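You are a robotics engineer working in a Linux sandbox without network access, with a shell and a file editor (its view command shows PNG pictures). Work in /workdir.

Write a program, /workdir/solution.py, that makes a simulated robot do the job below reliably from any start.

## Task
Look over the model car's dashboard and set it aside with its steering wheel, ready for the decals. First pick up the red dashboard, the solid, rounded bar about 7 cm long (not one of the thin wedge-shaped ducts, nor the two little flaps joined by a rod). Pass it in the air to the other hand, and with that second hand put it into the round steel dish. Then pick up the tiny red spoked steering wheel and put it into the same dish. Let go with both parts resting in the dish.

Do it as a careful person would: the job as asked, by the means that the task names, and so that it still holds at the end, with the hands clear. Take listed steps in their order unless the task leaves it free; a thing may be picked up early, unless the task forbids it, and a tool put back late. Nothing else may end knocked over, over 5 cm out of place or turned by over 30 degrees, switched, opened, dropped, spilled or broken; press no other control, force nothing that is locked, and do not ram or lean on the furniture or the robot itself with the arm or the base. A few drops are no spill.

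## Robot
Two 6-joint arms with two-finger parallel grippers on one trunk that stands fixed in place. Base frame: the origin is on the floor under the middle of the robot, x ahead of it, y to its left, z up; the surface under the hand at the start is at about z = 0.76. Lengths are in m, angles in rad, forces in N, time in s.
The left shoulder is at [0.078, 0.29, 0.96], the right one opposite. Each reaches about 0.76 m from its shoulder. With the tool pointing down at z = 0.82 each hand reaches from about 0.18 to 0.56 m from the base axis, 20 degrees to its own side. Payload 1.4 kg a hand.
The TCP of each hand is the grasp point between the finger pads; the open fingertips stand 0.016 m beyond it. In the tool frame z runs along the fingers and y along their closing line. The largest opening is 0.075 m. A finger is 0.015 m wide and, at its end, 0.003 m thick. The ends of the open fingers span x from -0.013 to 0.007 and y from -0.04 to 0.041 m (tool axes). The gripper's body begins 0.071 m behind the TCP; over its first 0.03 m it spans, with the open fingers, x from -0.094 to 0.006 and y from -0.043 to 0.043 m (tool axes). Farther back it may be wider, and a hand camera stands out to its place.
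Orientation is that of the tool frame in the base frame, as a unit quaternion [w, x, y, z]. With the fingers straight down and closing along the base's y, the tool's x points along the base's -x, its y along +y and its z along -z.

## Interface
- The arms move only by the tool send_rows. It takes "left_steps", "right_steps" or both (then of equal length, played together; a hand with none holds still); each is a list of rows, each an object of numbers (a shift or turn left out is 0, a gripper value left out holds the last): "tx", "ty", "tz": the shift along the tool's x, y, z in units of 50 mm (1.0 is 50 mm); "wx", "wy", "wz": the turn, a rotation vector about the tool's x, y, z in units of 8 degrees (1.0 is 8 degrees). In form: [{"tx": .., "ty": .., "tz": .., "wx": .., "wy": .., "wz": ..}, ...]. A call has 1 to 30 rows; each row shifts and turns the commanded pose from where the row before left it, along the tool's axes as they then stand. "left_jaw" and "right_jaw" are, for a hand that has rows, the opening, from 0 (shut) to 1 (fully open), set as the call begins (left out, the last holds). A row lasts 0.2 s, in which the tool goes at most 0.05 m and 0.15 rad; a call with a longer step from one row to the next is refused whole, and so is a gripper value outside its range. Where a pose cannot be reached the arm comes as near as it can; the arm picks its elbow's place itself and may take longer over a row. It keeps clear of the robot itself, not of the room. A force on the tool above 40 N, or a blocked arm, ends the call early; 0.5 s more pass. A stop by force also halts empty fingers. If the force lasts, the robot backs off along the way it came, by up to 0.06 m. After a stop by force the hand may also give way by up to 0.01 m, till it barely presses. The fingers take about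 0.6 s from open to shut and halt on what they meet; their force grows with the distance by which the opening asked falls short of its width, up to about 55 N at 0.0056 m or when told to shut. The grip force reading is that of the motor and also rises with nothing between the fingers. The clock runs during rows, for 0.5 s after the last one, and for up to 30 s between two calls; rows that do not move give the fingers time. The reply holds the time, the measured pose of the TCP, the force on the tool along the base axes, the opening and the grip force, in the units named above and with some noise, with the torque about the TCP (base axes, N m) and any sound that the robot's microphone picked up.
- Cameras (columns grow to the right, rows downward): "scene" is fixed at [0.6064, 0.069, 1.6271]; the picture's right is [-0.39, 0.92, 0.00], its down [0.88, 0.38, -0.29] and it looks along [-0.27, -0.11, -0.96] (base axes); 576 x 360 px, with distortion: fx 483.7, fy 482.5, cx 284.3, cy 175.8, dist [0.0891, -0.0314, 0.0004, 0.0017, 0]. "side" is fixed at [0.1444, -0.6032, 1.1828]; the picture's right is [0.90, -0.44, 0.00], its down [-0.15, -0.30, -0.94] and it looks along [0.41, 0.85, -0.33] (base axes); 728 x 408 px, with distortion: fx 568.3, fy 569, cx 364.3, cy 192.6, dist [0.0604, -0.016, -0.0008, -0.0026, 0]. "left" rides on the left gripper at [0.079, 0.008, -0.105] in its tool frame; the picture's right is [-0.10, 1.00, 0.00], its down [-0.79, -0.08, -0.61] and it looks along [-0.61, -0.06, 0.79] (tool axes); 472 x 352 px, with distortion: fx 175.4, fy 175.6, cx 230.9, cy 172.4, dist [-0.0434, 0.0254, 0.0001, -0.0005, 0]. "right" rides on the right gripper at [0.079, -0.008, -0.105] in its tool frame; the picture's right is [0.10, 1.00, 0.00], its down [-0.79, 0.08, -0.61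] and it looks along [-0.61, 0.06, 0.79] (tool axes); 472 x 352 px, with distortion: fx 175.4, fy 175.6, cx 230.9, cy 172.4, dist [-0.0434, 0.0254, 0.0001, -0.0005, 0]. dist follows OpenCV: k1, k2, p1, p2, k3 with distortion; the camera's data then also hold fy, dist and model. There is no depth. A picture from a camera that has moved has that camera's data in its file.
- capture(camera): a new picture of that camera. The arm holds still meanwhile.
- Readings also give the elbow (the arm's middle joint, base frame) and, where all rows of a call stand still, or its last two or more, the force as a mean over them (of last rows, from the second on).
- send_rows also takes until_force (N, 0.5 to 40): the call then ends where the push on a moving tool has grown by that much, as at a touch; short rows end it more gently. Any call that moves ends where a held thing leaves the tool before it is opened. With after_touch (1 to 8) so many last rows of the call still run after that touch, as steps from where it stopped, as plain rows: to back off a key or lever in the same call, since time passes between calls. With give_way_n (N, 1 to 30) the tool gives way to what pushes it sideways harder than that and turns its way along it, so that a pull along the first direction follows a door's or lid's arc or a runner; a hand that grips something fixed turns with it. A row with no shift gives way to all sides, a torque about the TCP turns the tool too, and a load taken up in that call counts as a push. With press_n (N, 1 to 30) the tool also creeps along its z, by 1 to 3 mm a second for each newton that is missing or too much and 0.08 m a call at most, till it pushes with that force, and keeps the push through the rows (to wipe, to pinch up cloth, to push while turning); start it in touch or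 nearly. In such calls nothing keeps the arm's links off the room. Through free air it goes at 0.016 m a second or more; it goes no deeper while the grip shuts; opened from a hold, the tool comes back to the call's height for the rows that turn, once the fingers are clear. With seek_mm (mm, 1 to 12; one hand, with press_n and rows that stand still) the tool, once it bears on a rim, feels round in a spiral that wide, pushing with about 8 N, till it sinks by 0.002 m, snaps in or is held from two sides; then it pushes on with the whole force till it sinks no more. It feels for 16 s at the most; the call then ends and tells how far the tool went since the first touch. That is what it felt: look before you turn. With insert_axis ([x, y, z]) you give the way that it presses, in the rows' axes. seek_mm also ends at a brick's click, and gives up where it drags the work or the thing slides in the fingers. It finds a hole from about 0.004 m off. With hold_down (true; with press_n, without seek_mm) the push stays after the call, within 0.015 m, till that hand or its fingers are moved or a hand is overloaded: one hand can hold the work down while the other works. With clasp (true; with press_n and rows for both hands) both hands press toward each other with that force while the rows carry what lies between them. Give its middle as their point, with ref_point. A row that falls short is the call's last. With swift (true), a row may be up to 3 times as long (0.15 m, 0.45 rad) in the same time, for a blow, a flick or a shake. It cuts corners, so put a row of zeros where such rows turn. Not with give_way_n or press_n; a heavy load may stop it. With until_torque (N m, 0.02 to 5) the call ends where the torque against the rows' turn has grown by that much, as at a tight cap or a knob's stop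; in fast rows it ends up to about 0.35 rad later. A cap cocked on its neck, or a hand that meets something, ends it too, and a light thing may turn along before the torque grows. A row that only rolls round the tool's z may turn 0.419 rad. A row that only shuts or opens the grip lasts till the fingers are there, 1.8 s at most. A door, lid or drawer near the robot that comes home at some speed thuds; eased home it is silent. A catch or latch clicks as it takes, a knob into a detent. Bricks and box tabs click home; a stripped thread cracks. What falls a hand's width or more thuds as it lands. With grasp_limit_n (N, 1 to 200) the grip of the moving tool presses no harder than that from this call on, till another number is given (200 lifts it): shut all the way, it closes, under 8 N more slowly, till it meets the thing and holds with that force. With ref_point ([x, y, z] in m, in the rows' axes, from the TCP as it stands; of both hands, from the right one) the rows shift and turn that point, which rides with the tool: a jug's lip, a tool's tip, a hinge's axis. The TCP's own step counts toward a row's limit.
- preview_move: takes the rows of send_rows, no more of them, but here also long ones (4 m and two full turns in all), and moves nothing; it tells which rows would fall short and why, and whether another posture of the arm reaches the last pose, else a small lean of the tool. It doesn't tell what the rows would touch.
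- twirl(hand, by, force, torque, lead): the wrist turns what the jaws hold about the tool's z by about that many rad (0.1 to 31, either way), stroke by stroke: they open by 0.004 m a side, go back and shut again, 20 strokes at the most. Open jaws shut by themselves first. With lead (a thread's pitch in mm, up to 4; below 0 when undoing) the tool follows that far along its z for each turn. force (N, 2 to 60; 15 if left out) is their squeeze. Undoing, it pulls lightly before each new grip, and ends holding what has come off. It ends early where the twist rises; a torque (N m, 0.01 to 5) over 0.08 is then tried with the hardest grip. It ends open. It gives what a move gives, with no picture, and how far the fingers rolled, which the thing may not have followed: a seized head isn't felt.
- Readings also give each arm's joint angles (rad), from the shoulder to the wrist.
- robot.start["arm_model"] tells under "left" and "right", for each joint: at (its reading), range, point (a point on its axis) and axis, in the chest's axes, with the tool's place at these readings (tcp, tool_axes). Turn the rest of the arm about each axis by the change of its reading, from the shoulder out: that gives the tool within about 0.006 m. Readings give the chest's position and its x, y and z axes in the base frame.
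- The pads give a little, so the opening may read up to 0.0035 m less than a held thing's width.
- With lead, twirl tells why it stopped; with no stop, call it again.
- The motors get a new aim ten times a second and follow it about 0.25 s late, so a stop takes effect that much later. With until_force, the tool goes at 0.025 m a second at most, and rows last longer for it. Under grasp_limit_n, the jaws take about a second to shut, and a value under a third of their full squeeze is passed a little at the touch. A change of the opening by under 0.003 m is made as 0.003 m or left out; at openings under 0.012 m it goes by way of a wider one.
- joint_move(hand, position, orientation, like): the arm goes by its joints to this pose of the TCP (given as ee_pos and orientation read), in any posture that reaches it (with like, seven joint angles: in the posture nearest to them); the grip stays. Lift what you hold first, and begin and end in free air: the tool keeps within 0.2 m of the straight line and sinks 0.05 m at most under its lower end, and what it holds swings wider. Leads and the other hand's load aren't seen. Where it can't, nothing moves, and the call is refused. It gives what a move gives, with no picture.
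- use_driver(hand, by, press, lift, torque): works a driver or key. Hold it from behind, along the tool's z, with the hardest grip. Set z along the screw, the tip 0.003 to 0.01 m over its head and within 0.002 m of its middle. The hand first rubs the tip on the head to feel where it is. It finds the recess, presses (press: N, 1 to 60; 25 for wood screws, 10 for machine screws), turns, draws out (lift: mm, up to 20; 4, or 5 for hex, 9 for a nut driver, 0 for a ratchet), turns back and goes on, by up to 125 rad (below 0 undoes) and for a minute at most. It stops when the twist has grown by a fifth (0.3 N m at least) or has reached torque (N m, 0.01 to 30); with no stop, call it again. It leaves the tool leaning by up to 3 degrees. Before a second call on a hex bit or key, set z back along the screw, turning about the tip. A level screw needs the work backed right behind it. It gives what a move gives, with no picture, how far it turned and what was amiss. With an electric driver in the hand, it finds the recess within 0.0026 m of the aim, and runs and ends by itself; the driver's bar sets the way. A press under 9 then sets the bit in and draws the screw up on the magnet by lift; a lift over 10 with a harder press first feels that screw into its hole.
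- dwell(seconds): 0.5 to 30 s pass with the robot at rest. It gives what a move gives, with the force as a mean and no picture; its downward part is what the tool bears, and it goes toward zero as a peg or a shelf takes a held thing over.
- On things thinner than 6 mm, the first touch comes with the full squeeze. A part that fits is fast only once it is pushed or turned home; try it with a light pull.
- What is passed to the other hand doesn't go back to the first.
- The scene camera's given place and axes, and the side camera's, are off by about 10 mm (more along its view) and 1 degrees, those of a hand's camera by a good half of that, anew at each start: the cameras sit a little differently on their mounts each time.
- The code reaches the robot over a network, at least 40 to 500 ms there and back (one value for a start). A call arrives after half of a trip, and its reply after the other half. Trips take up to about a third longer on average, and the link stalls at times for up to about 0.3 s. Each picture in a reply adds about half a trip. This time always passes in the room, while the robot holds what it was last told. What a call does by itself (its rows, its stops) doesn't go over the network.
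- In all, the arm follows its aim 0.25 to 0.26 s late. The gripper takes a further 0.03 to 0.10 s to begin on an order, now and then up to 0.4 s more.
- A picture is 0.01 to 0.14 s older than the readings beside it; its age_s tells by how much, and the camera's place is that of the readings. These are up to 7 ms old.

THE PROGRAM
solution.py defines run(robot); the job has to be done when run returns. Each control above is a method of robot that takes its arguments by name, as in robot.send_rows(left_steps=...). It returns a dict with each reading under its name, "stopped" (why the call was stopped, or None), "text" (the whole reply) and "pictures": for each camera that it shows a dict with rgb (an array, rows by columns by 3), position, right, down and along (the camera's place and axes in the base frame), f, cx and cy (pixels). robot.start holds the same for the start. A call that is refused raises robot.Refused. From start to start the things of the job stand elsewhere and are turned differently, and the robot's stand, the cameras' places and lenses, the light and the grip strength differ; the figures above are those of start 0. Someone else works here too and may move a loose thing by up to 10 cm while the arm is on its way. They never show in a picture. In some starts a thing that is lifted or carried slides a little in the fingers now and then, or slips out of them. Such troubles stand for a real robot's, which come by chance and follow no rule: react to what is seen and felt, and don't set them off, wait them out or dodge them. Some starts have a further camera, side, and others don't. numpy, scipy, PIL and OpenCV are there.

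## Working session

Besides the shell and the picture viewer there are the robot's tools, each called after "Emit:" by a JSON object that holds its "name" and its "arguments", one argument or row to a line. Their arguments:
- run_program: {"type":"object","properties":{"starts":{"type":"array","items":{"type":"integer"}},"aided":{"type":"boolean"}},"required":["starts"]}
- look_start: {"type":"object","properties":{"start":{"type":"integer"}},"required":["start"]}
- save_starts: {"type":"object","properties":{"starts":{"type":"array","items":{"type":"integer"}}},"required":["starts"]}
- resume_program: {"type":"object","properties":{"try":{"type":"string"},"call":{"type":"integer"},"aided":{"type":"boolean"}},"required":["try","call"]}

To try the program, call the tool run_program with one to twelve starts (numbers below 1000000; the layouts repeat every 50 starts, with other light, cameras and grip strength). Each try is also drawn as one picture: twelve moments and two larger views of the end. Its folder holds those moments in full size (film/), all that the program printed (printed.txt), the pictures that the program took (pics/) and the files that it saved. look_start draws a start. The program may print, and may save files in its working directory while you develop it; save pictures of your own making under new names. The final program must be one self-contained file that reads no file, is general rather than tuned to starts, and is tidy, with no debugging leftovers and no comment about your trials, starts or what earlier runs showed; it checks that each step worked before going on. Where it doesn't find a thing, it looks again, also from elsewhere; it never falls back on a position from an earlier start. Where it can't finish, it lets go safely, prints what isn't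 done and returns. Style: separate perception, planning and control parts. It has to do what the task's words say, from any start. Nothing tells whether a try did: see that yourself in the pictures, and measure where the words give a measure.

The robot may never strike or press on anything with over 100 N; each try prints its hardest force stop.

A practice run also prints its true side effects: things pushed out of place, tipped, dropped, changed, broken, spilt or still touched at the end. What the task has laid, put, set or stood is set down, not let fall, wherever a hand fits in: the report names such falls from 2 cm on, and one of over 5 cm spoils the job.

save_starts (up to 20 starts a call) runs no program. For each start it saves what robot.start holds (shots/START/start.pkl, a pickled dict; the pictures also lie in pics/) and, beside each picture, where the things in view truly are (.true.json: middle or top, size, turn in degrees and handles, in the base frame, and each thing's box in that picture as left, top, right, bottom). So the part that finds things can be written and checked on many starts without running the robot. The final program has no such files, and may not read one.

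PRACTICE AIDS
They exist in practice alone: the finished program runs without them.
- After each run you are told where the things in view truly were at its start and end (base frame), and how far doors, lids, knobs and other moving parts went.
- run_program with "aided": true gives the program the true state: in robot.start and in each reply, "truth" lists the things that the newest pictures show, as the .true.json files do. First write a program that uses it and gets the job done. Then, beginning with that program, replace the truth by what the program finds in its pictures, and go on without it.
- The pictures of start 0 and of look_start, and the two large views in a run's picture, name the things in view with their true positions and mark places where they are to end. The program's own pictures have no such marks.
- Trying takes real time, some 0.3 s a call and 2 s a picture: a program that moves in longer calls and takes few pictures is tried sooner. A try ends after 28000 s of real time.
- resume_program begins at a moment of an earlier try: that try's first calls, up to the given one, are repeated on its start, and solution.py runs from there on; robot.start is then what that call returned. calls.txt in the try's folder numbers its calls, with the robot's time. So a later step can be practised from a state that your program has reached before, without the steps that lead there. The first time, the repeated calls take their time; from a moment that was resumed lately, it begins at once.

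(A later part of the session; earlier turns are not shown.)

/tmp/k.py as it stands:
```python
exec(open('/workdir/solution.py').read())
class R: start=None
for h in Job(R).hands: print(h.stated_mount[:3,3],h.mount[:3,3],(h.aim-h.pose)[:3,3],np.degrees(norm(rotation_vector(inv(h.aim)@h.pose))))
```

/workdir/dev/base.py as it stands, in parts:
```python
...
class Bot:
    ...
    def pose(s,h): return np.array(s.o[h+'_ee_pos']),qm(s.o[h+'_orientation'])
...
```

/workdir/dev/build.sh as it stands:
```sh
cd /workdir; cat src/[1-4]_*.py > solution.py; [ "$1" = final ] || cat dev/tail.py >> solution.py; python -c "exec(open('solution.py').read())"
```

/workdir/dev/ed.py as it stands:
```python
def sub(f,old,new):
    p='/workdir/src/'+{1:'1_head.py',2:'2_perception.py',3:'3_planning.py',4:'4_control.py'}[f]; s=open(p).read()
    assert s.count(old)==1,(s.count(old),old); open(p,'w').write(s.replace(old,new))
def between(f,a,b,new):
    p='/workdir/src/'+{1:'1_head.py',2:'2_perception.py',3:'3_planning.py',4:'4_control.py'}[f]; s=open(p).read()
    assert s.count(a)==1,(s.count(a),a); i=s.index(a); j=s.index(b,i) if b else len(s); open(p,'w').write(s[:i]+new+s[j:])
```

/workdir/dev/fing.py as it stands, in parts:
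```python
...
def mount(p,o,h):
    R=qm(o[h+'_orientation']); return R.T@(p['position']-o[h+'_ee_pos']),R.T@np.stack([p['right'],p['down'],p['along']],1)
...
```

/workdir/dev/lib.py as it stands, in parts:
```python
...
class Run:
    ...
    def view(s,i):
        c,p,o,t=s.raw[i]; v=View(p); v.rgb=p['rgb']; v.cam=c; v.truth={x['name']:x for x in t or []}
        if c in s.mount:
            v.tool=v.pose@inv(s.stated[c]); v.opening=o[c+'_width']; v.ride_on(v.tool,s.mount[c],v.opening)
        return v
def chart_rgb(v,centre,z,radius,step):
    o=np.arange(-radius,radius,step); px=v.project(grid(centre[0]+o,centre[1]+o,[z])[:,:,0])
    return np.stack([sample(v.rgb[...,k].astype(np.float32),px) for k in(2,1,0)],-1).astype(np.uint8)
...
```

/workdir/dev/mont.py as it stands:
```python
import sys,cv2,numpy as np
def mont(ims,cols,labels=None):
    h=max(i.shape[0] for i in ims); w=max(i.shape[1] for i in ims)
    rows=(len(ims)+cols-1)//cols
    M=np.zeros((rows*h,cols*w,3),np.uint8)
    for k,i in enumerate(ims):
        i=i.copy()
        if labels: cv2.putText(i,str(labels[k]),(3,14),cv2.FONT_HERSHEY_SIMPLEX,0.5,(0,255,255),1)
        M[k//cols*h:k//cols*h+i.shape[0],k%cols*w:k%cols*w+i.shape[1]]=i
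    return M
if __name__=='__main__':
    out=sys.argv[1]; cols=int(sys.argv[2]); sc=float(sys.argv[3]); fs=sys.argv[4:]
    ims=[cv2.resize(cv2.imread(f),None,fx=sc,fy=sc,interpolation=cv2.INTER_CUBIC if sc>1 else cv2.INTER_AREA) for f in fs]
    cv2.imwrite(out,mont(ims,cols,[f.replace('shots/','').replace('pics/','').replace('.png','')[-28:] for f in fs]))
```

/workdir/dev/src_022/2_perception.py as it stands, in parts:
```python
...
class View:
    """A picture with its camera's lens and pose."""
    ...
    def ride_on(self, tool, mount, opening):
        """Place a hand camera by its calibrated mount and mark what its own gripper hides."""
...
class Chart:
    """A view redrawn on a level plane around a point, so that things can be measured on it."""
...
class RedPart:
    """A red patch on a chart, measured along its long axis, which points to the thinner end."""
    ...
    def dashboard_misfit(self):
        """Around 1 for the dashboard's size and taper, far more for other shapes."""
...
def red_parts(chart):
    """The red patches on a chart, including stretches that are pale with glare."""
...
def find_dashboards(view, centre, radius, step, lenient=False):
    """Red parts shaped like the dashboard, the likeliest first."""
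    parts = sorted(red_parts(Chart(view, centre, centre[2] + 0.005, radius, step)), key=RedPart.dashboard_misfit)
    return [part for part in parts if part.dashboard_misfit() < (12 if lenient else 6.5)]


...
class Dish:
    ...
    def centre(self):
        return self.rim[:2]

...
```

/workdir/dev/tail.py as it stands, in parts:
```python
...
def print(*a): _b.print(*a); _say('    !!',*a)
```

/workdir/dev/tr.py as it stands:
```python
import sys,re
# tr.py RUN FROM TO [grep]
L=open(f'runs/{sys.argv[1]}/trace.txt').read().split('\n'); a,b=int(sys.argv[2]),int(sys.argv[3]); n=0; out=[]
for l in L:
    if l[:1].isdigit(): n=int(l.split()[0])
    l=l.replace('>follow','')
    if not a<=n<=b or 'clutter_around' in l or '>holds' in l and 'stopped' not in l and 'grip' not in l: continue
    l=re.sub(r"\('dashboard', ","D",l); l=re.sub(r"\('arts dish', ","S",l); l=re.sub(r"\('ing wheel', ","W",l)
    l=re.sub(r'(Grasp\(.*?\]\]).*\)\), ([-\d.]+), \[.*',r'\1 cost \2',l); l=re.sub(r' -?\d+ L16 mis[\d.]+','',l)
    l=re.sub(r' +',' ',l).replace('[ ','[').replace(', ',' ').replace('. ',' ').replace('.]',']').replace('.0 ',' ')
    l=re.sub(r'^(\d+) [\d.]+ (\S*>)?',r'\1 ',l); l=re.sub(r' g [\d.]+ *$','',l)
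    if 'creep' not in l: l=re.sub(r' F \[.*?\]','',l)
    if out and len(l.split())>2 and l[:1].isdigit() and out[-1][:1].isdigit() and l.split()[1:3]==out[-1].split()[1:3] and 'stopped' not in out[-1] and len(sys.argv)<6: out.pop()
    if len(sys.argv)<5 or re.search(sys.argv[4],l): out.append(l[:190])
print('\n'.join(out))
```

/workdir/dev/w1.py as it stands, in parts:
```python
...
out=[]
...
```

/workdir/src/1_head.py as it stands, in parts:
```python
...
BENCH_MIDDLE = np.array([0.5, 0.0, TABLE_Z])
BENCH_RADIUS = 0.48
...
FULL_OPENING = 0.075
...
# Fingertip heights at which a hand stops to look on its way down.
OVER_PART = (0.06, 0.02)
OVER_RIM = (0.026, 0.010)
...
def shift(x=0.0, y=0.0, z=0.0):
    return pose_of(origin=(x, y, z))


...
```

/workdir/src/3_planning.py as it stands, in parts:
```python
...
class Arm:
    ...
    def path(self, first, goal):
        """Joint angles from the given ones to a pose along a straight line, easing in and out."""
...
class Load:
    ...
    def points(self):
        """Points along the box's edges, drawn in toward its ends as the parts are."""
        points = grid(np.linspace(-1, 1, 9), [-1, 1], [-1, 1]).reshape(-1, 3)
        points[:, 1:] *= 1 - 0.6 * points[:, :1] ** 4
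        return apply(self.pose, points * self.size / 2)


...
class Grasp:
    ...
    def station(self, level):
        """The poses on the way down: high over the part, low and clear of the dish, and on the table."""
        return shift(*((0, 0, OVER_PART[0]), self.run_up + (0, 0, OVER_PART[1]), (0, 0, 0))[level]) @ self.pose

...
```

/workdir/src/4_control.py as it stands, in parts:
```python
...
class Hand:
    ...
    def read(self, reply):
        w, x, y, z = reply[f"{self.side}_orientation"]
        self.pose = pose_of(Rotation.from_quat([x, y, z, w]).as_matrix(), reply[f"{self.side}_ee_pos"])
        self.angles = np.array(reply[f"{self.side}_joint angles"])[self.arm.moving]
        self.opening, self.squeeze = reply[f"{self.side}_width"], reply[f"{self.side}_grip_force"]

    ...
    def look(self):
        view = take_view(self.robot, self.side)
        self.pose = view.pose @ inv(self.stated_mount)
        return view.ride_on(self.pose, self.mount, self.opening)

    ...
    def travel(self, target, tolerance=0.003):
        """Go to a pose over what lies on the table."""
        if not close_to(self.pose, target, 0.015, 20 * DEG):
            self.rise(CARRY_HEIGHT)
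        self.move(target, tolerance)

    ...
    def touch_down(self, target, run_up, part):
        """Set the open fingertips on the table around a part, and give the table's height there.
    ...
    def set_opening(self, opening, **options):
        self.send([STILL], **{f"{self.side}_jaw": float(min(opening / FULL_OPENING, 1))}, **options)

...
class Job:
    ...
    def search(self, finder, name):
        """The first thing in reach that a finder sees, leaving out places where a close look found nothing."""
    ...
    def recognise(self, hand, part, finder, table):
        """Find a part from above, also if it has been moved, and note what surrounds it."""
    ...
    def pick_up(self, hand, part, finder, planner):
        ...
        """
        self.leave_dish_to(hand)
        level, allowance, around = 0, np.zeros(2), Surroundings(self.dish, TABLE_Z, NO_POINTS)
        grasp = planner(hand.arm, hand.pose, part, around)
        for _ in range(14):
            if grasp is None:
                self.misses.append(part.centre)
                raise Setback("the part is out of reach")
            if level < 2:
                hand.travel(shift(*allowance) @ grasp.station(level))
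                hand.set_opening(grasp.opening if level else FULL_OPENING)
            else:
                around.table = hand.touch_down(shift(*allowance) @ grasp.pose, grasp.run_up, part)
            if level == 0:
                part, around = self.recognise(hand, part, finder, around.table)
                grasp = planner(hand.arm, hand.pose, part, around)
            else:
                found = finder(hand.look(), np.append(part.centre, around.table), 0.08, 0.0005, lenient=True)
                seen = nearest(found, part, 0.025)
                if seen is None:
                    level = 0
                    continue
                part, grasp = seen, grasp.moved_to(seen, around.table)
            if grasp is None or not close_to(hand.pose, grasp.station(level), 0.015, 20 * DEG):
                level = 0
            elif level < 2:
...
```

Emit:
{"name": "resume_program", "arguments": {
  "try": "022_start101",
  "call": 26,
  "aided": true
}}

```text
start 101: the program ran to its end; ended at 502 s after 173 calls; force stops 0; side effects: dashboard was dragged, not carried; picture: runs/026_start101/film.png
truly, at the start (base frame, m): red dashboard middle [0.505, 0.044, 0.765], turned -57.0 degrees; steel parts dish middle [0.593, -0.028, 0.768], turned 94.0 degrees; red steering wheel middle [0.536, -0.117, 0.762], turned -136.0 degrees; red cabin tub middle [0.606, 0.102, 0.771], turned -70.0 degrees; steel tweezers middle [0.556, -0.25, 0.764], turned -90.0 degrees; tweezers leaf middle [0.551, -0.25, 0.763], turned to -0.0 degrees (shut 0.0, open 4.0)
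truly, at the end (base frame, m): red dashboard middle [0.541, 0.098, 0.765], turned -68.0 degrees; steel parts dish middle [0.593, -0.028, 0.768], turned 94.0 degrees; red steering wheel middle [0.536, -0.117, 0.762], turned -136.0 degrees; grey sanding stick middle [0.565, 0.45, 0.762], turned -86.0 degrees; tweezers leaf middle [0.551, -0.25, 0.763], turned to -0.0 degrees (shut 0.0, open 4.0); steel tweezers middle [0.556, -0.25, 0.764], turned -90.0 degrees; open kit box middle [0.485, -0.715, 0.784], turned 180.0 degrees; red body shell middle [0.445, -0.761, 0.782], turned -92.0 degrees; clear window piece middle [0.538, -0.689, 0.767], turned -170.0 degrees; rear silver model wheel middle [0.513, -0.737, 0.767], turned -90.0 degrees; rear model tyre middle [0.513, -0.737, 0.767], turned -90.0 degrees
truly, parts that move: tweezers leaf turns from 0 (shut) to 4 (open) degrees: -0 at the start, -0 to -0 on the way, -0 at the end
Setback: the fingers shut on nothing.
Setback: the dashboard was not found.
Setback: the dashboard was not found.
Setback: the dashboard was not found.
Setback: the dashboard was not found.
Setback: the part is out of reach.
Setback: the dashboard was not found.
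Not done: passing the dashboard to the other hand; putting the dashboard into the dish; putting the steering wheel into the dish.
```

```bash
cd /workdir && python dev/tr.py 026_start101 5 62 | cut -c1-170; cat > dev/v3.py <<'E'
# v3.py RUN MOUNTRUN calls... : raw + top-down views for resumed runs
exec(open('/workdir/dev/lib.py').read())
M=Run('runs/'+sys.argv[2]); L=pickle.load(open(f'runs/{sys.argv[1]}/log.pkl','rb')); ims=[]; lab=[]
c=np.array(eval(sys.argv[3])); hi=int(sys.argv[4])
for i,(n,k,r) in enumerate(L[:hi]):
    if n=='capture':
        cam=k['camera']; p=r['pictures'][cam]; v=View(p); v.rgb=p['rgb']
        if cam in M.mount: v.pose=v.pose@inv(M.stated[cam])@M.mount[cam]
        ims.append(np.ascontiguousarray(chart_rgb(v,c,.767,.07,.07/150)[::-1,::-1])); lab.append(f'{i} {cam}')
cv2.imwrite('dev/m.png',mont(ims,4,lab))
E
python dev/v3.py 026_start101 022_start101 "(.56,.09)" 62
```

```text
6 travel l 9 [[561.5 65.3 838.3] ypr[113 30 180]] w 75
7 set_opening l 1 [[561.5 65.2 838.3] ypr[113 30 180]] w 75
8 left [D[541 98 765] -68 0) S[593 -28 768] 94 0) W[536 -117 762] -136 0)]
 find_dashboards (Part([547.3 87.1] -68 L70 mis0.4 up[-0 -0]))
 plan_dashboard_grasp Grasp([[547.2 84.2 777 ] ypr[112 25 180]] cost 2.5342
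10 travel l 6 [[546.6 84.2 836.1] ypr[113 25 -180]] w 75
11 set_opening l 1 [[546.6 84.2 836.1] ypr[113 25 -180]] w 75
12 left [D[541 98 765] -68 0) S[593 -28 768] 94 0) W[536 -117 762] -136 0)]
 find_dashboards (Part([548.7 90.7] -68 L70 mis0.5 up[-0 -0]))
 plan_dashboard_grasp Grasp([[550.9 87.4 778.5] ypr[111 20 176]] cost 2.8929
14 travel l 6 [[551.2 88.1 798.9] ypr[111 20 176]] w 75
15 set_opening l 1 [[551.1 88.1 798.8] ypr[111 20 176]] w 37
16 left [D[541 98 765] -68 0) S[593 -28 768] 94 0) W[536 -117 762] -136 0)]
 find_dashboards (Part([544.6 86.4] -68 L70 mis0.8 up[-0 -0]))
17 travel l 6 [[548.6 83.3 798.3] ypr[111 20 176]] w 37
18 set_opening l 1 [[548.5 83.3 798.2] ypr[111 20 176]] w 37
19 left [D[541 98 765] -68 0) S[593 -28 768] 94 0) W[536 -117 762] -136 0)]
 find_dashboards (Part([544.5 85.8] -68 L70 mis0.7 up[-0 -0]))
30 creep l 7 [[545.7 82 794.7] ypr[111 20 176]] F [-3.4 2.1 -1.0] w 37
31 left [D[541 98 765] -68 0) S[593 -28 768] 94 0) W[536 -117 762] -136 0)]
 find_dashboards (Part([539 99.9] -68 L60 mis5 up[-0 -0]))
33 rise l 6 [[546.1 81.3 818.4] ypr[111 20 176]] w 37
36 travel l 6 [[541.1 97.6 855.5] ypr[111 20 176]] w 37
37 set_opening l 1 [[541 97.3 855.5] ypr[111 20 176]] w 75
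38 left [D[541 98 765] -68 0) S[593 -28 768] 94 0) W[536 -117 762] -136 0)]
 find_dashboards (Part([545.3 100.7] -68 L63 mis2.1 up[-0 -0]))
 plan_dashboard_grasp Grasp([[547.3 97.4 794.6] ypr[111 20 176]] cost 12.7100
40 travel l 6 [[547.6 98.9 813.5] ypr[111 20 176]] w 75
41 set_opening l 1 [[547.6 98.8 813.5] ypr[111 20 176]] w 35
42 left [D[541 98 765] -68 0) S[593 -28 768] 94 0) W[536 -117 762] -136 0)]
 find_dashboards (Part([541.7 103.9] -68 L61 mis4.1 up[-0 -0]))
54 creep l 6 [[544.5 99.9 793.7] ypr[110 20 176]] F [0.7 -0.2 0.7] w 35
55 left [D[541 98 765] -68 0) S[593 -28 768] 94 0) W[536 -117 762] -136 0)]
 find_dashboards (Part([539.2 104.6] -68 L61 mis4.3 up[-0 -0]))
56 lift l 6 [[544.3 99.7 793.3] ypr[110 20 176]] w 34.9
57 set_opening l 1 [[547.5 99.5 793.2] ypr[110 20 175]] w 0
58 holds l 2 [[547.5 99.5 793.1] ypr[110 20 175]] w 0
 !! Setback: the fingers shut on nothing.
60 rise l 6 [[546 99.4 814.8] ypr[110 20 176]] w 0
62 travel l 7 [[249 418.4 949.4] ypr[180 0 -180]] w 0
```

View /workdir/dev/m.png

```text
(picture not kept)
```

```bash
cd /workdir && cat > /tmp/e.py <<'E'
exec(open('/workdir/dev/ed.py').read())
between(4,'''            if level < 2:
                hand.travel(shift(*allowance) @ grasp.station(level))''','''                found = finder(hand.look()''','''            station = shift(*allowance) @ grasp.station(level)
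            if level == 0:
                hand.travel(station)
                hand.set_opening(FULL_OPENING)
                part, around = self.recognise(hand, part, finder, around.table)
                grasp = planner(hand.arm, hand.pose, part, around)
            else:
                if level == 1:
                    hand.set_opening(grasp.opening)
                    hand.travel(station)
                else:
                    around.table = hand.touch_down(station, grasp.run_up, part)
''')
sub(1,"OVER_PART = (0.06, 0.02)","OVER_PART = (0.06, 0.026)")
E
python /tmp/e.py; sed -n '/def pick_up/,/def sight_handover/p' src/4_control.py; sh dev/build.sh; python dev/shim.py 022_start101 26; python /tmp/k.py
cat > dev/d9.py <<'E'
exec(open('/workdir/dev/lib.py').read())
import json
T=[];F=[]
for f in sorted(glob.glob('/workdir/shots/*/start.pkl')):
    s=pickle.load(open(f,'rb')); v=View(s['pictures']['scene'])
    P=find_dashboards(v,BENCH_MIDDLE,BENCH_RADIUS,.001,True)
    T.append(P[0].dashboard_misfit()); F+=[(round(p.dashboard_misfit(),1),round(p.length*1e3),tuple(p.centre.round(2).tolist())) for p in P[1:]]
print(len(T),np.sort(T)[-8:]); print([(float(a),b,c) for a,b,c in sorted(F)[:12]])
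E
python dev/d9.py
```

```text
    def pick_up(self, hand, part, finder, planner):
        """Close in on a part, looking again at each height, and lift it.

        It is recognised from the greatest height; lower down, where shadows blur its shape, it is only followed.
        """
        self.leave_dish_to(hand)
        level, allowance, around = 0, np.zeros(2), Surroundings(self.dish, TABLE_Z, NO_POINTS)
        grasp = planner(hand.arm, hand.pose, part, around)
        for _ in range(14):
            if grasp is None:
                self.misses.append(part.centre)
                raise Setback("the part is out of reach")
            station = shift(*allowance) @ grasp.station(level)
            if level == 0:
                hand.travel(station)
                hand.set_opening(FULL_OPENING)
                part, around = self.recognise(hand, part, finder, around.table)
                grasp = planner(hand.arm, hand.pose, part, around)
            else:
                if level == 1:
                    hand.set_opening(grasp.opening)
                    hand.travel(station)
                else:
                    around.table = hand.touch_down(station, grasp.run_up, part)
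                found = finder(hand.look(), np.append(part.centre, around.table), 0.08, 0.0005, lenient=True)
                seen = nearest(found, part, 0.025)
                if seen is None:
                    level = 0
                    continue
                part, grasp = seen, grasp.moved_to(seen, around.table)
            if grasp is None or not close_to(hand.pose, grasp.station(level), 0.015, 20 * DEG):
                level = 0
            elif level < 2:
                level += close_to(hand.pose, shift(*allowance) @ grasp.station(1), 0.005, 10 * DEG) or level == 0
            elif np.all(np.abs((inv(hand.pose) @ grasp.pose)[:2, 3]) < (0.003, 0.005)):
                return hand.lift(grasp.load, around.table)
            else:
                level, allowance = 1, allowance + np.clip((grasp.pose - hand.pose)[:2, 3] / 2, -0.003, 0.003)
        raise Setback("the fingers could not be set around the part")

    def sight_handover(self, side, measure):
[ 0.0796  0.0076 -0.1046] [ 0.0725  0.0075 -0.1053] [ 0.0005 -0.0001  0.0077] 0.9171049470779767
[ 0.0784 -0.0068 -0.1046] [ 0.0751 -0.0087 -0.1038] [ 0.001  -0.0005 -0.0005] 0.5314041768176543Traceback (most recent call last):
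  File "/workdir/dev/d9.py", line 7, in <module>
    T.append(P[0].dashboard_misfit()); F+=[(round(p.dashboard_misfit(),1),round(p.length*1e3),tuple(p.centre.round(2).tolist())) for p in P[1:]]
             ~^^^
IndexError: list index out of range
```

Emit:
{"name": "resume_program", "arguments": {
  "try": "022_start101",
  "call": 26,
  "aided": true
}}

```text
start 101: the program ran to its end; ended at 395 s after 168 calls; force stops 0; side effects: none; picture: runs/027_start101/film.png
truly, at the start (base frame, m): red dashboard middle [0.505, 0.044, 0.765], turned -57.0 degrees; steel parts dish middle [0.593, -0.028, 0.768], turned 94.0 degrees; red steering wheel middle [0.536, -0.117, 0.762], turned -136.0 degrees; red cabin tub middle [0.606, 0.102, 0.771], turned -70.0 degrees; steel tweezers middle [0.556, -0.25, 0.764], turned -90.0 degrees; tweezers leaf middle [0.551, -0.25, 0.763], turned to -0.0 degrees (shut 0.0, open 4.0)
truly, at the end (base frame, m): red dashboard middle [0.583, -0.031, 0.773], turned -65.0 degrees; steel parts dish middle [0.589, -0.028, 0.768], turned 98.0 degrees; red steering wheel middle [0.569, -0.031, 0.766], turned -135.0 degrees; tweezers leaf middle [0.551, -0.25, 0.763], turned to -0.0 degrees (shut 0.0, open 4.0); steel tweezers middle [0.556, -0.25, 0.764], turned -90.0 degrees; open kit box middle [0.485, -0.715, 0.784], turned 180.0 degrees; red body shell middle [0.445, -0.761, 0.782], turned -92.0 degrees; clear window piece middle [0.538, -0.689, 0.767], turned -170.0 degrees; rear silver model wheel middle [0.513, -0.737, 0.767], turned -90.0 degrees; rear model tyre middle [0.513, -0.737, 0.767], turned -90.0 degrees
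truly, parts that move: tweezers leaf turns from 0 (shut) to 4 (open) degrees: -0 at the start, -0 to -0 on the way, -0 at the end
Both parts lie in the dish.
```

```bash
cd /workdir && python dev/tr.py 027_start101 8 50 "creep|set_op|find_dash" | cut -c1-120 | head -16; cat > dev/d9.py <<'E'
import glob,re,numpy as np
T={'scene':[],'hand':[]};F={'scene':[],'hand':[]}
for f in sorted(glob.glob('/workdir/runs/*/trace.txt')):
    if f<'/workdir/runs/012' or '025_' in f: continue
    cam=None; w=0
    for l in open(f):
        if l[0].isdigit():
            m=re.search(r"^\d+ (\w+) .*\('dashboard', \[(.*?)\], [-\d.]+, (\d+)",l); cam=m and m.group(1); t=m and np.array(eval(m.group(2)))
            w=float((re.findall(r' w ([\d.]+)',l) or [w])[0])
        elif cam and 'find_dashboards' in l and (cam=='scene' or w>70):
            for c,L,mis in re.findall(r'Part\(\[(.*?)\] -?\d+ L(\d+) mis([\d.]+)',l):
                c=np.array(c.split(),float); (T if np.linalg.norm(c-t[:2])<60 else F)['scene' if cam=='scene' else 'hand'].append((float(mis),int(L),f[14:-10],m.group(3),c.round().tolist()))
for k in T: print(k,len(T[k]),'true',sorted(T[k])[-7:],'\n false',sorted(F[k])[:8])
E
python dev/d9.py; sh dev/build.sh; python dev/shim.py 022_start52 20; python /tmp/k.py
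```

```text
 find_dashboards (Part([547.2 87.2] -68 L70 mis0.5 up[-0 -0]))
11 set_opening l 1 [[548.4 84.7 837 ] ypr[110 25 176]] w 75
 find_dashboards (Part([548 88] -68 L70 mis0.6 up[-0 -0]))
13 set_opening l 1 [[547.5 85.3 837.2] ypr[110 25 176]] w 37
 find_dashboards (Part([545.1 87.6] -68 L71 mis1 up[-0 -0]))
28 creep l 6 [[545.4 86.2 781.6] ypr[111 24 176]] F [-2.9 0.5 2.4] w 37
 find_dashboards (Part([542 91.1] -68 L68 mis0.6 up[-0 -0]))
31 set_opening l 1 [[548.6 84.6 781.4] ypr[110 25 175]] w 12.3
38 set_opening r 1 [[249 -420.2 948.9] ypr[180 -0 -180]] w 34.1
50 creep r 6 [[388.8 42.6 834.3] ypr[-50 4 -142]] F [-3.1 -2.7 0.8] w 34.1
scene 70 true [(1.9, 63, '022_start23', '0', [502.0, 162.0]), (2.9, 64, '017_start119', '0', [525.0, 132.0]), (4.0, 60, '022_start52', '12', [765.0, -19.0]), (4.0, 60, '022_start52', '12', [766.0, -19.0]), (4.0, 60, '022_start52', '12', [766.0, -19.0]), (4.0, 60, '022_start52', '12', [766.0, -19.0]), (4.0, 60, '022_start52', '12', [766.0, -19.0])] 
 false [(1.5, 66, '014_start67', '0', [953.0, 120.0]), (6.5, 59, '022_start101', '0', [762.0, 186.0]), (6.5, 59, '026_start101', '0', [762.0, 186.0]), (7.2, 59, '017_start101', '0', [762.0, 186.0]), (7.4, 59, '017_start101', '0', [762.0, 186.0])]
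hand 116 true [(2.8, 62, '016_start104', '0', [417.0, 94.0]), (3.0, 62, '024_start223', '0', [489.0, 164.0]), (3.9, 61, '021_start123', '0', [487.0, 165.0]), (4.5, 60, '015_start104', '0', [472.0, 140.0]), (4.8, 60, '015_start104', '0', [472.0, 149.0]), (6.2, 59, '013_start63', '0', [455.0, 162.0]), (8.3, 57, '012_start53', '0', [370.0, 114.0])] 
 false [(2.6, 67, '013_start63', '0', [648.0, 103.0]), (2.9, 70, '017_start113', '0', [654.0, 106.0]), (5.2, 62, '012_start55', '0', [545.0, 72.0]), (6.6, 74, '013_start63', '0', [656.0, 104.0]), (7.6, 72, '013_start63', '161', [624.0, 110.0]), (8.6, 70, '017_start110', '0', [577.0, 99.0])]
[ 0.0787  0.008  -0.1048] [ 0.0798  0.0098 -0.1105] [ 0.0032 -0.0005  0.0098] 0.9574312759324172
[ 0.0796 -0.0089 -0.1047] [ 0.0822 -0.0122 -0.1081] [ 0.0005  0.0009 -0.0004] 0.6851744953319093
```

Emit:
{"name": "resume_program", "arguments": {
  "try": "022_start52",
  "call": 20,
  "aided": true
}}

```text
start 52: the program ran to its end; ended at 524 s after 162 calls; force stops 0; side effects: none; picture: runs/028_start52/film.png
truly, at the start (base frame, m): red dashboard middle [0.552, -0.003, 0.765], turned -57.0 degrees; steel parts dish middle [0.625, -0.131, 0.768], turned -137.0 degrees; red steering wheel middle [0.573, -0.226, 0.762], turned -145.0 degrees; tweezers leaf middle [0.602, -0.3, 0.763], turned to -0.0 degrees (shut 0.0, open 4.0); steel tweezers middle [0.606, -0.3, 0.764], turned -90.0 degrees; red cabin tub middle [0.656, 0.053, 0.771], turned -70.0 degrees
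truly, at the end (base frame, m): red dashboard middle [0.516, -0.019, 0.767], turned -33.0 degrees; steel parts dish middle [0.625, -0.131, 0.768], turned -137.0 degrees; red steering wheel middle [0.573, -0.226, 0.762], turned -145.0 degrees; grey sanding stick middle [0.615, 0.4, 0.762], turned -86.0 degrees; tweezers leaf middle [0.602, -0.3, 0.763], turned to -0.0 degrees (shut 0.0, open 4.0); steel tweezers middle [0.606, -0.3, 0.764], turned -90.0 degrees
truly, parts that move: tweezers leaf turns from 0 (shut) to 4 (open) degrees: -0 at the start, -0 to -0 on the way, -0 at the end
Setback: stopped in row 9 (left hand): the held thing left the tool; the commanded pose is now the measured one.
Setback: the part is not where it was seen.
Setback: the part is not where it was seen.
Setback: the part is not where it was seen.
Setback: the dashboard was not found.
Setback: the part is not where it was seen.
Setback: the part is not where it was seen.
Not done: passing the dashboard to the other hand; putting the dashboard into the dish; putting the steering wheel into the dish.
```

```bash
cd /workdir && python dev/tr.py 028_start52 4 62 | cut -c1-150; python dev/v3.py 028_start52 022_start52 "(.55,.02)" 56
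```

```text
4 scene [D[593 35 765] -71 0) S[625 -131 768] -137 0) W[573 -226 762] -145 0)]
 find_dashboards (Part([587.6 34.2] -69 L67 mis0.1 up[-0 -0]))
 plan_dashboard_grasp Grasp([[587.4 33.7 779.3] ypr[105 35 170]] cost 5.4805
 plan_release ([[606.9 -108.3 784.6] ypr[-66 9 -155]] 6.6627)
 relay_cost 12.1432
 plan_dashboard_grasp Grasp([[585.6 28.6 783.3] ypr[107 -9 156]] cost 16.0116
 plan_release ([[598.1 -137 783.4] ypr[30 0 135]] 16.5090)
 relay_cost 32.5206
 plan_dashboard_grasp Grasp([[587.4 33.7 779.3] ypr[105 35 170]] cost 5.4805
6 travel l 11 [[588.1 34.9 840.6] ypr[105 35 170]] w 74.9
7 set_opening l 1 [[588.1 34.9 840.6] ypr[105 35 170]] w 74.9
8 left [D[593 35 765] -71 0) S[625 -131 768] -137 0) W[573 -226 762] -145 0)]
 find_dashboards (Part([588.2 43.2] -68 L65 mis1.4 up[-0 -0]))
 plan_dashboard_grasp Grasp([[585.4 41.7 778.8] ypr[106 35 170]] cost 4.9497
9 set_opening l 1 [[587.9 34.5 840.7] ypr[105 35 170]] w 35.1
11 travel l 5 [[583.9 42 803.1] ypr[106 34 170]] w 35.1
12 left [D[593 35 765] -71 0) S[625 -131 768] -137 0) W[573 -226 762] -145 0)]
 find_dashboards (Part([589.3 52.2] -67 L59 mis7.9 up[-0 -0]))
13 set_opening l 1 [[583.9 42.1 803 ] ypr[106 34 170]] w 35.1
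17 travel l 5 [[586.1 50.5 806.6] ypr[106 35 170]] w 35.1
18 left [D[593 35 765] -71 0) S[625 -131 768] -137 0) W[573 -226 762] -145 0)]
 find_dashboards (Part([590.3 48.6] -69 L65 mis2.8 up[-0 -0]))
36 creep l 6 [[586.8 46.4 776.8] ypr[106 35 170]] F [-3.3 3.2 1.8] w 35.1
37 left [D[593 35 765] -71 0) S[625 -131 768] -137 0) W[573 -226 762] -145 0)]
 find_dashboards (Part([589.7 47.4] -69 L67 mis1.7 up[-0 -0]))
38 lift l 6 [[587 46.7 776.5] ypr[106 35 170]] w 35.1
39 set_opening l 1 [[596.7 42.6 783.1] ypr[104 37 168]] w 7
40 holds l 2 [[596.1 41.8 782.8] ypr[104 37 168]] w 6.2
42 rise l 6 [[595.7 43 814.5] ypr[105 37 168]] w 6.2
44 holds l 2 [[595.8 42.9 814.7] ypr[105 37 168]] w 6.2
 plan_handover ([[418 -35.9 828.9] ypr[146 24 -129]] 1.0000)
45 travel l 21 [[512 7.4 818.4] ypr[127 38 -160]] w 0 g 45.7 stopped in row 9 (left hand): the held thing left the tool; the commanded pose is now the
46 set_opening r 1 [[248.3 -421.1 951.5] ypr[180 0 -180]] w 33.9
47 draw_back r 12 [[248.3 -420.6 1012.2] ypr[180 0 -180]] w 33.9
50 travel l 10 [[250.4 419.7 951.4] ypr[180 1 -180]] w 0
 !! Setback: stopped in row 9 (left hand): the held thing left the tool; the commanded pose is now the measured one.
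51 scene [D[516 -19 767] -33 80) S[625 -131 768] -137 0) W[573 -226 762] -145 0)]
 find_dashboards (Part([510.9 -19.1] -30 L66 mis6.2 up[-0 -0]))
 plan_dashboard_grasp Grasp([[513.5 -19.9 777 ] ypr[150 25 180]] cost 2.8453
 plan_release ([[607.1 -109.8 782.5] ypr[-68 5 -155]] 3.9351)
 relay_cost 6.7803
 plan_dashboard_grasp Grasp([[513.1 -20.7 778.2] ypr[148 25 176]] cost 2.9241
 plan_release ([[596.4 -136.5 784.5] ypr[33 7 135]] 14.4898)
 relay_cost 17.4139
 plan_dashboard_grasp Grasp([[513.5 -19.9 777 ] ypr[150 25 180]] cost 2.8453
53 travel l 11 [[514.5 -21.3 838.3] ypr[150 25 -180]] w 0
54 set_opening l 1 [[514.4 -21.4 837.7] ypr[150 25 -180]] w 74.9
55 left [D[516 -19 767] -33 80) S[625 -131 768] -137 0) W[573 -226 762] -145 0)]
 find_dashboards ()
 !! Setback: the part is not where it was seen.
57 travel l 11 [[249.7 420 950.3] ypr[180 0 180]] w 74.9
58 scene [D[516 -19 767] -33 80) S[625 -131 768] -137 0) W[573 -226 762] -145 0)]
 find_dashboards (Part([510.9 -19.1] -30 L66 mis6 up[-0 -0]))
59 set_opening l 1 [[249.8 420 950.4] ypr[180 0 180]] w 74.9
60 travel l 26 [[398.6 150.1 888.9] ypr[160 10 -180]] w 74.9
61 left [D[516 -19 767] -33 80) S[625 -131 768] -137 0) W[573 -226 762] -145 0)]
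 find_dashboards ()
62 travel l 25 [[460.3 20.7 890.3] ypr[145 10 180]] w 74.9
```

View /workdir/dev/m.png

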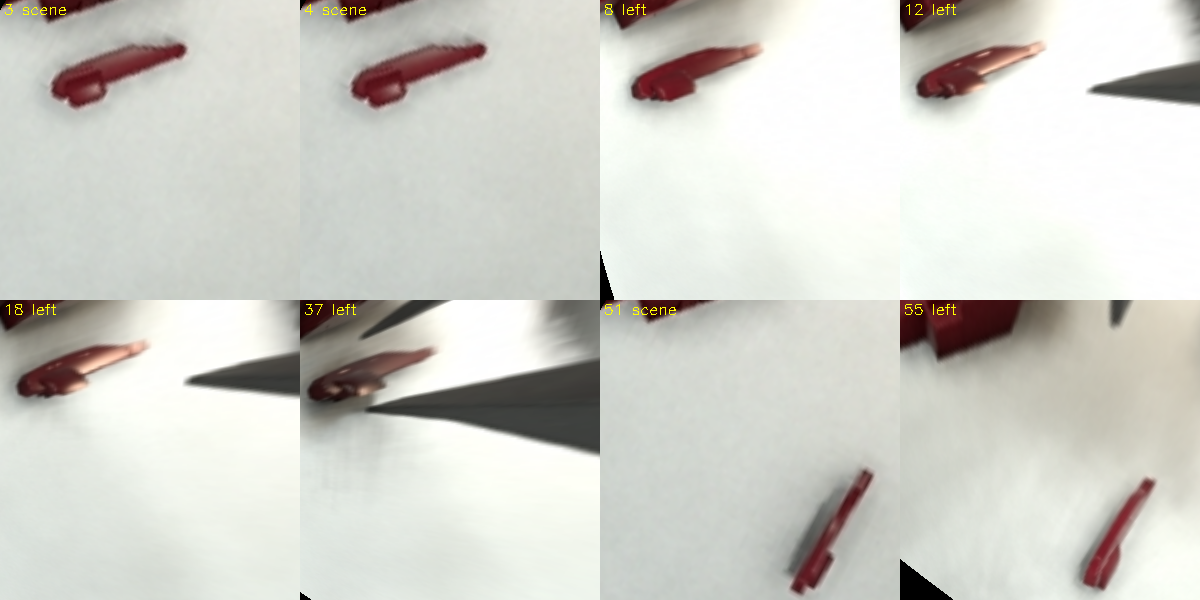

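```bash
cd /workdir && cat > dev/slide.py <<'E'
import glob,re,sys,numpy as np
P=lambda s:np.array(re.search(r'\[\[(.*?)\]',s).group(1).split(),float)
for f in sys.argv[1:]:
    L=open(f+'/trace.txt').read().split('\n')
    for i,l in enumerate(L):
        if l[:1].isdigit() and 'lift>grip>set_opening' in l:
            y=np.radians(float(re.search(r'ypr\[ *(\S+)',l).group(1))); d=P(l)-P(L[i-1])
            print(f[5:],re.sub(' +',' ',re.search(r'ypr.*?]',l).group(0)),'F',re.search(r'F (\[.*?\])',L[i-1]).group(1),'along %.1f across %.1f z %.1f'%(d[0]*np.cos(y)+d[1]*np.sin(y),d[0]*np.sin(y)-d[1]*np.cos(y),d[2]),re.search(r' w [\d.]+',l).group(0))
E
python dev/slide.py runs/024* runs/027* runs/028*; cat > dev/d10.py <<'E'
exec(open('/workdir/dev/lib.py').read())
import os
def widths(p):
    c=np.histogram(p.points@p.axis,8)[0]; return c*p.step**2/(p.length/8)*1e3
M=Run('runs/022_start52'); L=pickle.load(open('runs/028_start52/log.pkl','rb')); out=[]
for i,(n,k,r) in enumerate(L[:110]):
    if n=='capture' and i>50:
        cam=k['camera']; v=View(r['pictures'][cam])
        if cam in M.mount: v.ride_on(v.pose@inv(M.stated[cam]),M.mount[cam],.075)
        for p in red_parts(Chart(v,np.array([.516,-.019]),.765,.07,.0005)):
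            if norm(p.centre-(.516,-.019))<.03: print(i,cam,round(p.length*1e3),widths(p).round(1),round(p.dashboard_misfit(),1))
# all other red patches in scene and high hand views
for f in sorted(glob.glob('runs/01[1-8]*')+glob.glob('runs/02[0-24]*')):
    if not os.path.exists(f+'/log.pkl'): continue
    R=Run(f); k=0
    for i,(c,p,o,t) in R.raw.items():
        t={x['name']:x for x in t or []}
        if 'red dashboard' not in t or (c in R.mount and o[c+'_width']<.07) or k>7: continue
        k+=1; v=R.view(i)
        for q in red_parts(Chart(v,BENCH_MIDDLE,.765,.4,.001)):
            if .05<q.length<.085: out.append((f[5:],i,c,norm(q.centre-t['red dashboard']['centre'][:2])<.055,q.points.astype(np.float32)))
pickle.dump(out,open('dev/bars.pkl','wb')); print(len(out))
E
time python dev/d10.py
```

```text
024_start101 ypr[123. 21. 179.] F [-3.3, 1.9, 2.7] along -2.6 across 3.3 z -0.4  w 12.6
024_start101 ypr[-50. -6. 178.] F [-4.0, -0.9, 3.7] along 0.8 across 0.0 z -0.5  w 16.6
024_start151 ypr[123. 22. 179.] F [-0.5, -0.6, 4.6] along -2.3 across 3.2 z -0.5  w 13.0
024_start151 ypr[ 180. 0. -179.] F [1.8, -0.4, 3.7] along -1.0 across 3.1 z -0.4  w 16.8
024_start152 ypr[ 126. 30. -179.] F [0.0, -0.6, 3.0] along -3.1 across 0.6 z -0.6  w 13.3
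024_start152 ypr[ 80. -9. -179.] F [1.7, 0.8, 3.4] along 0.4 across 0.5 z -0.7  w 16.4
024_start173 ypr[-162. 5. 179.] F [-2.4, 0.5, 3.4] along 0.6 across 3.1 z -0.4  w 12.6
024_start173 ypr[ 40. -5. -180.] F [-3.6, 1.7, 3.4] along 0.3 across 1.8 z -1.2  w 15.5
024_start223 ypr[-161. 5. 180.] F [-1.4, 0.1, 3.5] along -0.8 across 0.5 z -0.6  w 12.9
024_start223 ypr[ -40. -5. -178.] F [0.8, 2.1, 0.4] along -0.1 across -0.1 z 0.0  w 15.6
024_start52 ypr[123. 30. 176.] F [-7.1, 3.5, 2.2] along -2.0 across -0.4 z -0.6  w 12.9
024_start52 ypr[ 170. 14. -178.] F [-3.5, -0.5, 3.4] along -3.9 across -0.0 z -0.3  w 16.8
027_start101 ypr[110. 25. 175.] F [3.9, -1.6, 4.1] along -2.5 across 2.2 z 0.0  w 12.3
027_start101 ypr[ -60. -5. -180.] F [-1.0, 0.1, 3.2] along -0.5 across 1.1 z -0.4  w 16.3
028_start52 ypr[104. 37. 168.] F [-4.6, 1.9, 3.6] along -6.3 across 8.4 z 6.6  w 7.0
51 scene 66 [ 7.9 11.2 10.6  6.7  6.7  6.4  6.5  5.6] 6.1
55 left 59 [10.1 12.  11.3  8.   6.9  6.5  5.8  5.3] 10.4
58 scene 66 [ 7.8 11.2 10.6  7.   6.9  6.4  6.6  5.6] 6.0
63 left 58 [ 8.6 10.6  9.7  6.5  5.8  5.4  4.8  4.1] 14.0
73 right 62 [13.8 21.4 20.3 15.5 15.  13.7 10.5  7.4] 2.5
79 left 58 [10.4 12.1 11.1  7.6  6.4  6.3  5.8  5. ] 11.2
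82 scene 66 [ 7.8 11.2 10.8  6.9  6.9  6.3  6.5  5.7] 5.9
87 left 58 [ 9.  10.9  9.7  6.7  6.   5.7  5.1  4.6] 13.2
97 right 62 [14.5 21.7 19.9 15.2 14.7 14.  10.7  7.3] 2.6
103 side 71 [13.2 17.8 20.6 18.3 17.5 15.3 12.6 10.2] 2.1
107 left 58 [11.7 14.2 12.7  9.7  9.4  8.7  7.9  5.7] 8.6
760
real	1m25.993s
user	1m21.920s
sys	0m4.136s
```

```bash
cd /workdir && cat > dev/d11.py <<'E'
exec(open('/workdir/dev/lib.py').read())
PROF=np.array([[12.5,19,19,14,13.5,12.5,8.5,6.5],[9.5,12.5,11.5,7.5,7,6.5,6.5,5.5]])/1000
def mis(p,c):
    counts=np.histogram(p.points@p.axis,8)[0]; w=counts*p.step**2/(p.length/8)
    filled=p.area/(cv2.contourArea(cv2.convexHull(p.points.astype(np.float32)))+1e-9)
    sh=np.mean(((w*.068/p.length-PROF)/(0.17*PROF.mean(1,keepdims=True)))**2,1)
    return ((p.length-.068)/(.0035 if c in('scene','side') else .006))**2+sh+(max(0,.8-filled)/.06)**2,w*1e3,filled
X=[]
for f,i,c,t,pts in pickle.load(open('dev/bars.pkl','rb')):
    p=RedPart(pts.astype(float),.001); m,w,fl=mis(p,c); X.append((m.min(),m.argmin(),p.dashboard_misfit(),t,c in('scene','side'),f,i,p.length,w,fl,p.centre))
for fixed in(True,False):
  for t in(True,False):
    S=sorted([x for x in X if x[3]==t and x[4]==fixed and (not t or min(x[0],x[2])<7)],key=lambda x:x[0]); print('fixed',fixed,'true',t,len(S),'new<5',sum(x[0]<5 for x in S),'old<6.5',sum(x[2]<6.5 for x in S))
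    for x in (S[-5:] if t else S[:9]): print('  %.1f p%d old %.1f'%x[:3],x[5],x[6],round(x[7]*1e3),x[8].round(0),round(x[9],2),x[10].round(2))
E
python dev/d11.py
```

```text
fixed True true True 131 new<5 127 old<6.5 130
  3.3 p1 old 5.7 017_start109 106 73 [ 9. 11. 12.  9.  8.  9.  8.  8.] 0.93 [ 0.59 -0.1 ]
  5.1 p0 old 3.3 021_start70 110 74 [ 9. 14. 15. 15. 13. 11.  9.  6.] 0.92 [ 0.62 -0.07]
  5.7 p0 old 5.2 012_start57 102 76 [15. 22. 20. 16. 16. 15. 12.  8.] 0.9 [ 0.54 -0.03]
  5.8 p0 old 4.0 022_start52 100 60 [13. 19. 17. 15. 14. 12.  9.  7.] 0.92 [ 0.77 -0.02]
  6.3 p1 old 7.4 024_start152 106 76 [ 9. 13. 11. 10.  9.  8. 10.  8.] 0.86 [ 0.63 -0.14]
fixed True true False 281 new<5 0 old<6.5 4
  10.0 p0 old 6.4 017_start101 9 59 [12. 16. 16. 17. 17. 18. 11.  4.] 0.98 [0.76 0.19]
  10.0 p0 old 6.4 022_start101 9 59 [12. 16. 16. 17. 17. 18. 11.  4.] 0.98 [0.76 0.19]
  10.0 p0 old 6.4 024_start101 9 59 [12. 16. 16. 17. 17. 18. 11.  4.] 0.98 [0.76 0.19]
  10.1 p0 old 6.5 022_start101 111 59 [12. 15. 15. 17. 17. 18. 11.  5.] 0.98 [0.76 0.19]
  10.3 p0 old 11.0 021_start72 7 73 [14. 23. 25. 26. 27. 22.  9.  6.] 0.9 [0.89 0.12]
  11.1 p0 old 10.8 013_start60 9 68 [13. 20. 13. 16. 12. 14.  6.  4.] 0.61 [ 0.82 -0.1 ]
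  11.5 p0 old 7.2 017_start101 94 59 [14. 16. 16. 16. 17. 18. 11.  5.] 0.99 [0.76 0.19]
  11.9 p0 old 7.4 017_start101 10 59 [14. 16. 16. 17. 17. 18. 11.  4.] 0.99 [0.76 0.19]
  11.9 p0 old 7.4 022_start101 10 59 [14. 16. 16. 17. 17. 18. 11.  4.] 0.99 [0.76 0.19]
fixed False true True 163 new<5 155 old<6.5 149
  5.3 p0 old 10.1 022_start52 97 56 [10. 17. 16. 14. 14. 12.  9.  7.] 0.96 [ 0.74 -0.04]
  5.6 p0 old 11.5 014_start64 138 80 [18. 24. 20. 16. 15. 15. 12.  7.] 0.73 [ 0.55 -0.1 ]
  6.2 p0 old 15.0 022_start173 100 54 [10. 12. 13. 12. 11.  9.  7.  4.] 1.04 [0.6  0.01]
  6.6 p0 old 10.7 021_start78 110 56 [ 8. 11. 15. 16. 17. 12.  8.  6.] 0.83 [ 0.58 -0.03]
  7.7 p0 old 5.9 021_start123 136 60 [18. 25. 23. 15. 15. 14. 10.  8.] 0.86 [ 0.59 -0.  ]
fixed False true False 102 new<5 11 old<6.5 12
  1.4 p1 old 6.5 021_start72 106 69 [10. 11. 10.  8.  7.  5.  4.  3.] 0.92 [0.53 0.08]
  2.1 p1 old 7.0 011_start16 12 72 [10. 12. 12.  8.  6.  4.  4.  3.] 0.89 [0.54 0.05]
  2.3 p1 old 6.2 024_start223 107 75 [13. 14. 13. 11.  8.  7.  5.  4.] 0.89 [0.59 0.17]
  2.6 p1 old 5.8 022_start23 90 75 [12. 12. 13. 10. 11.  8.  6.  4.] 0.87 [0.59 0.18]
  2.8 p0 old 3.2 022_start23 146 64 [15. 18. 16. 12.  9.  7.  4.  3.] 0.89 [0.62 0.12]
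  2.8 p1 old 7.9 014_start66 16 62 [ 7. 12. 10.  9.  8.  6.  3.  2.] 1.01 [0.69 0.21]
  3.0 p0 old 2.9 024_start151 119 66 [15. 15. 14. 12.  9.  7.  5.  4.] 0.94 [0.59 0.07]
  3.4 p1 old 6.2 022_start73 101 76 [12. 13. 13. 11. 12.  8.  6.  4.] 0.89 [0.59 0.18]
  4.0 p0 old 4.5 020_start73 123 75 [13. 14. 14. 14. 12. 12.  8.  6.] 0.94 [0.59 0.18]
```

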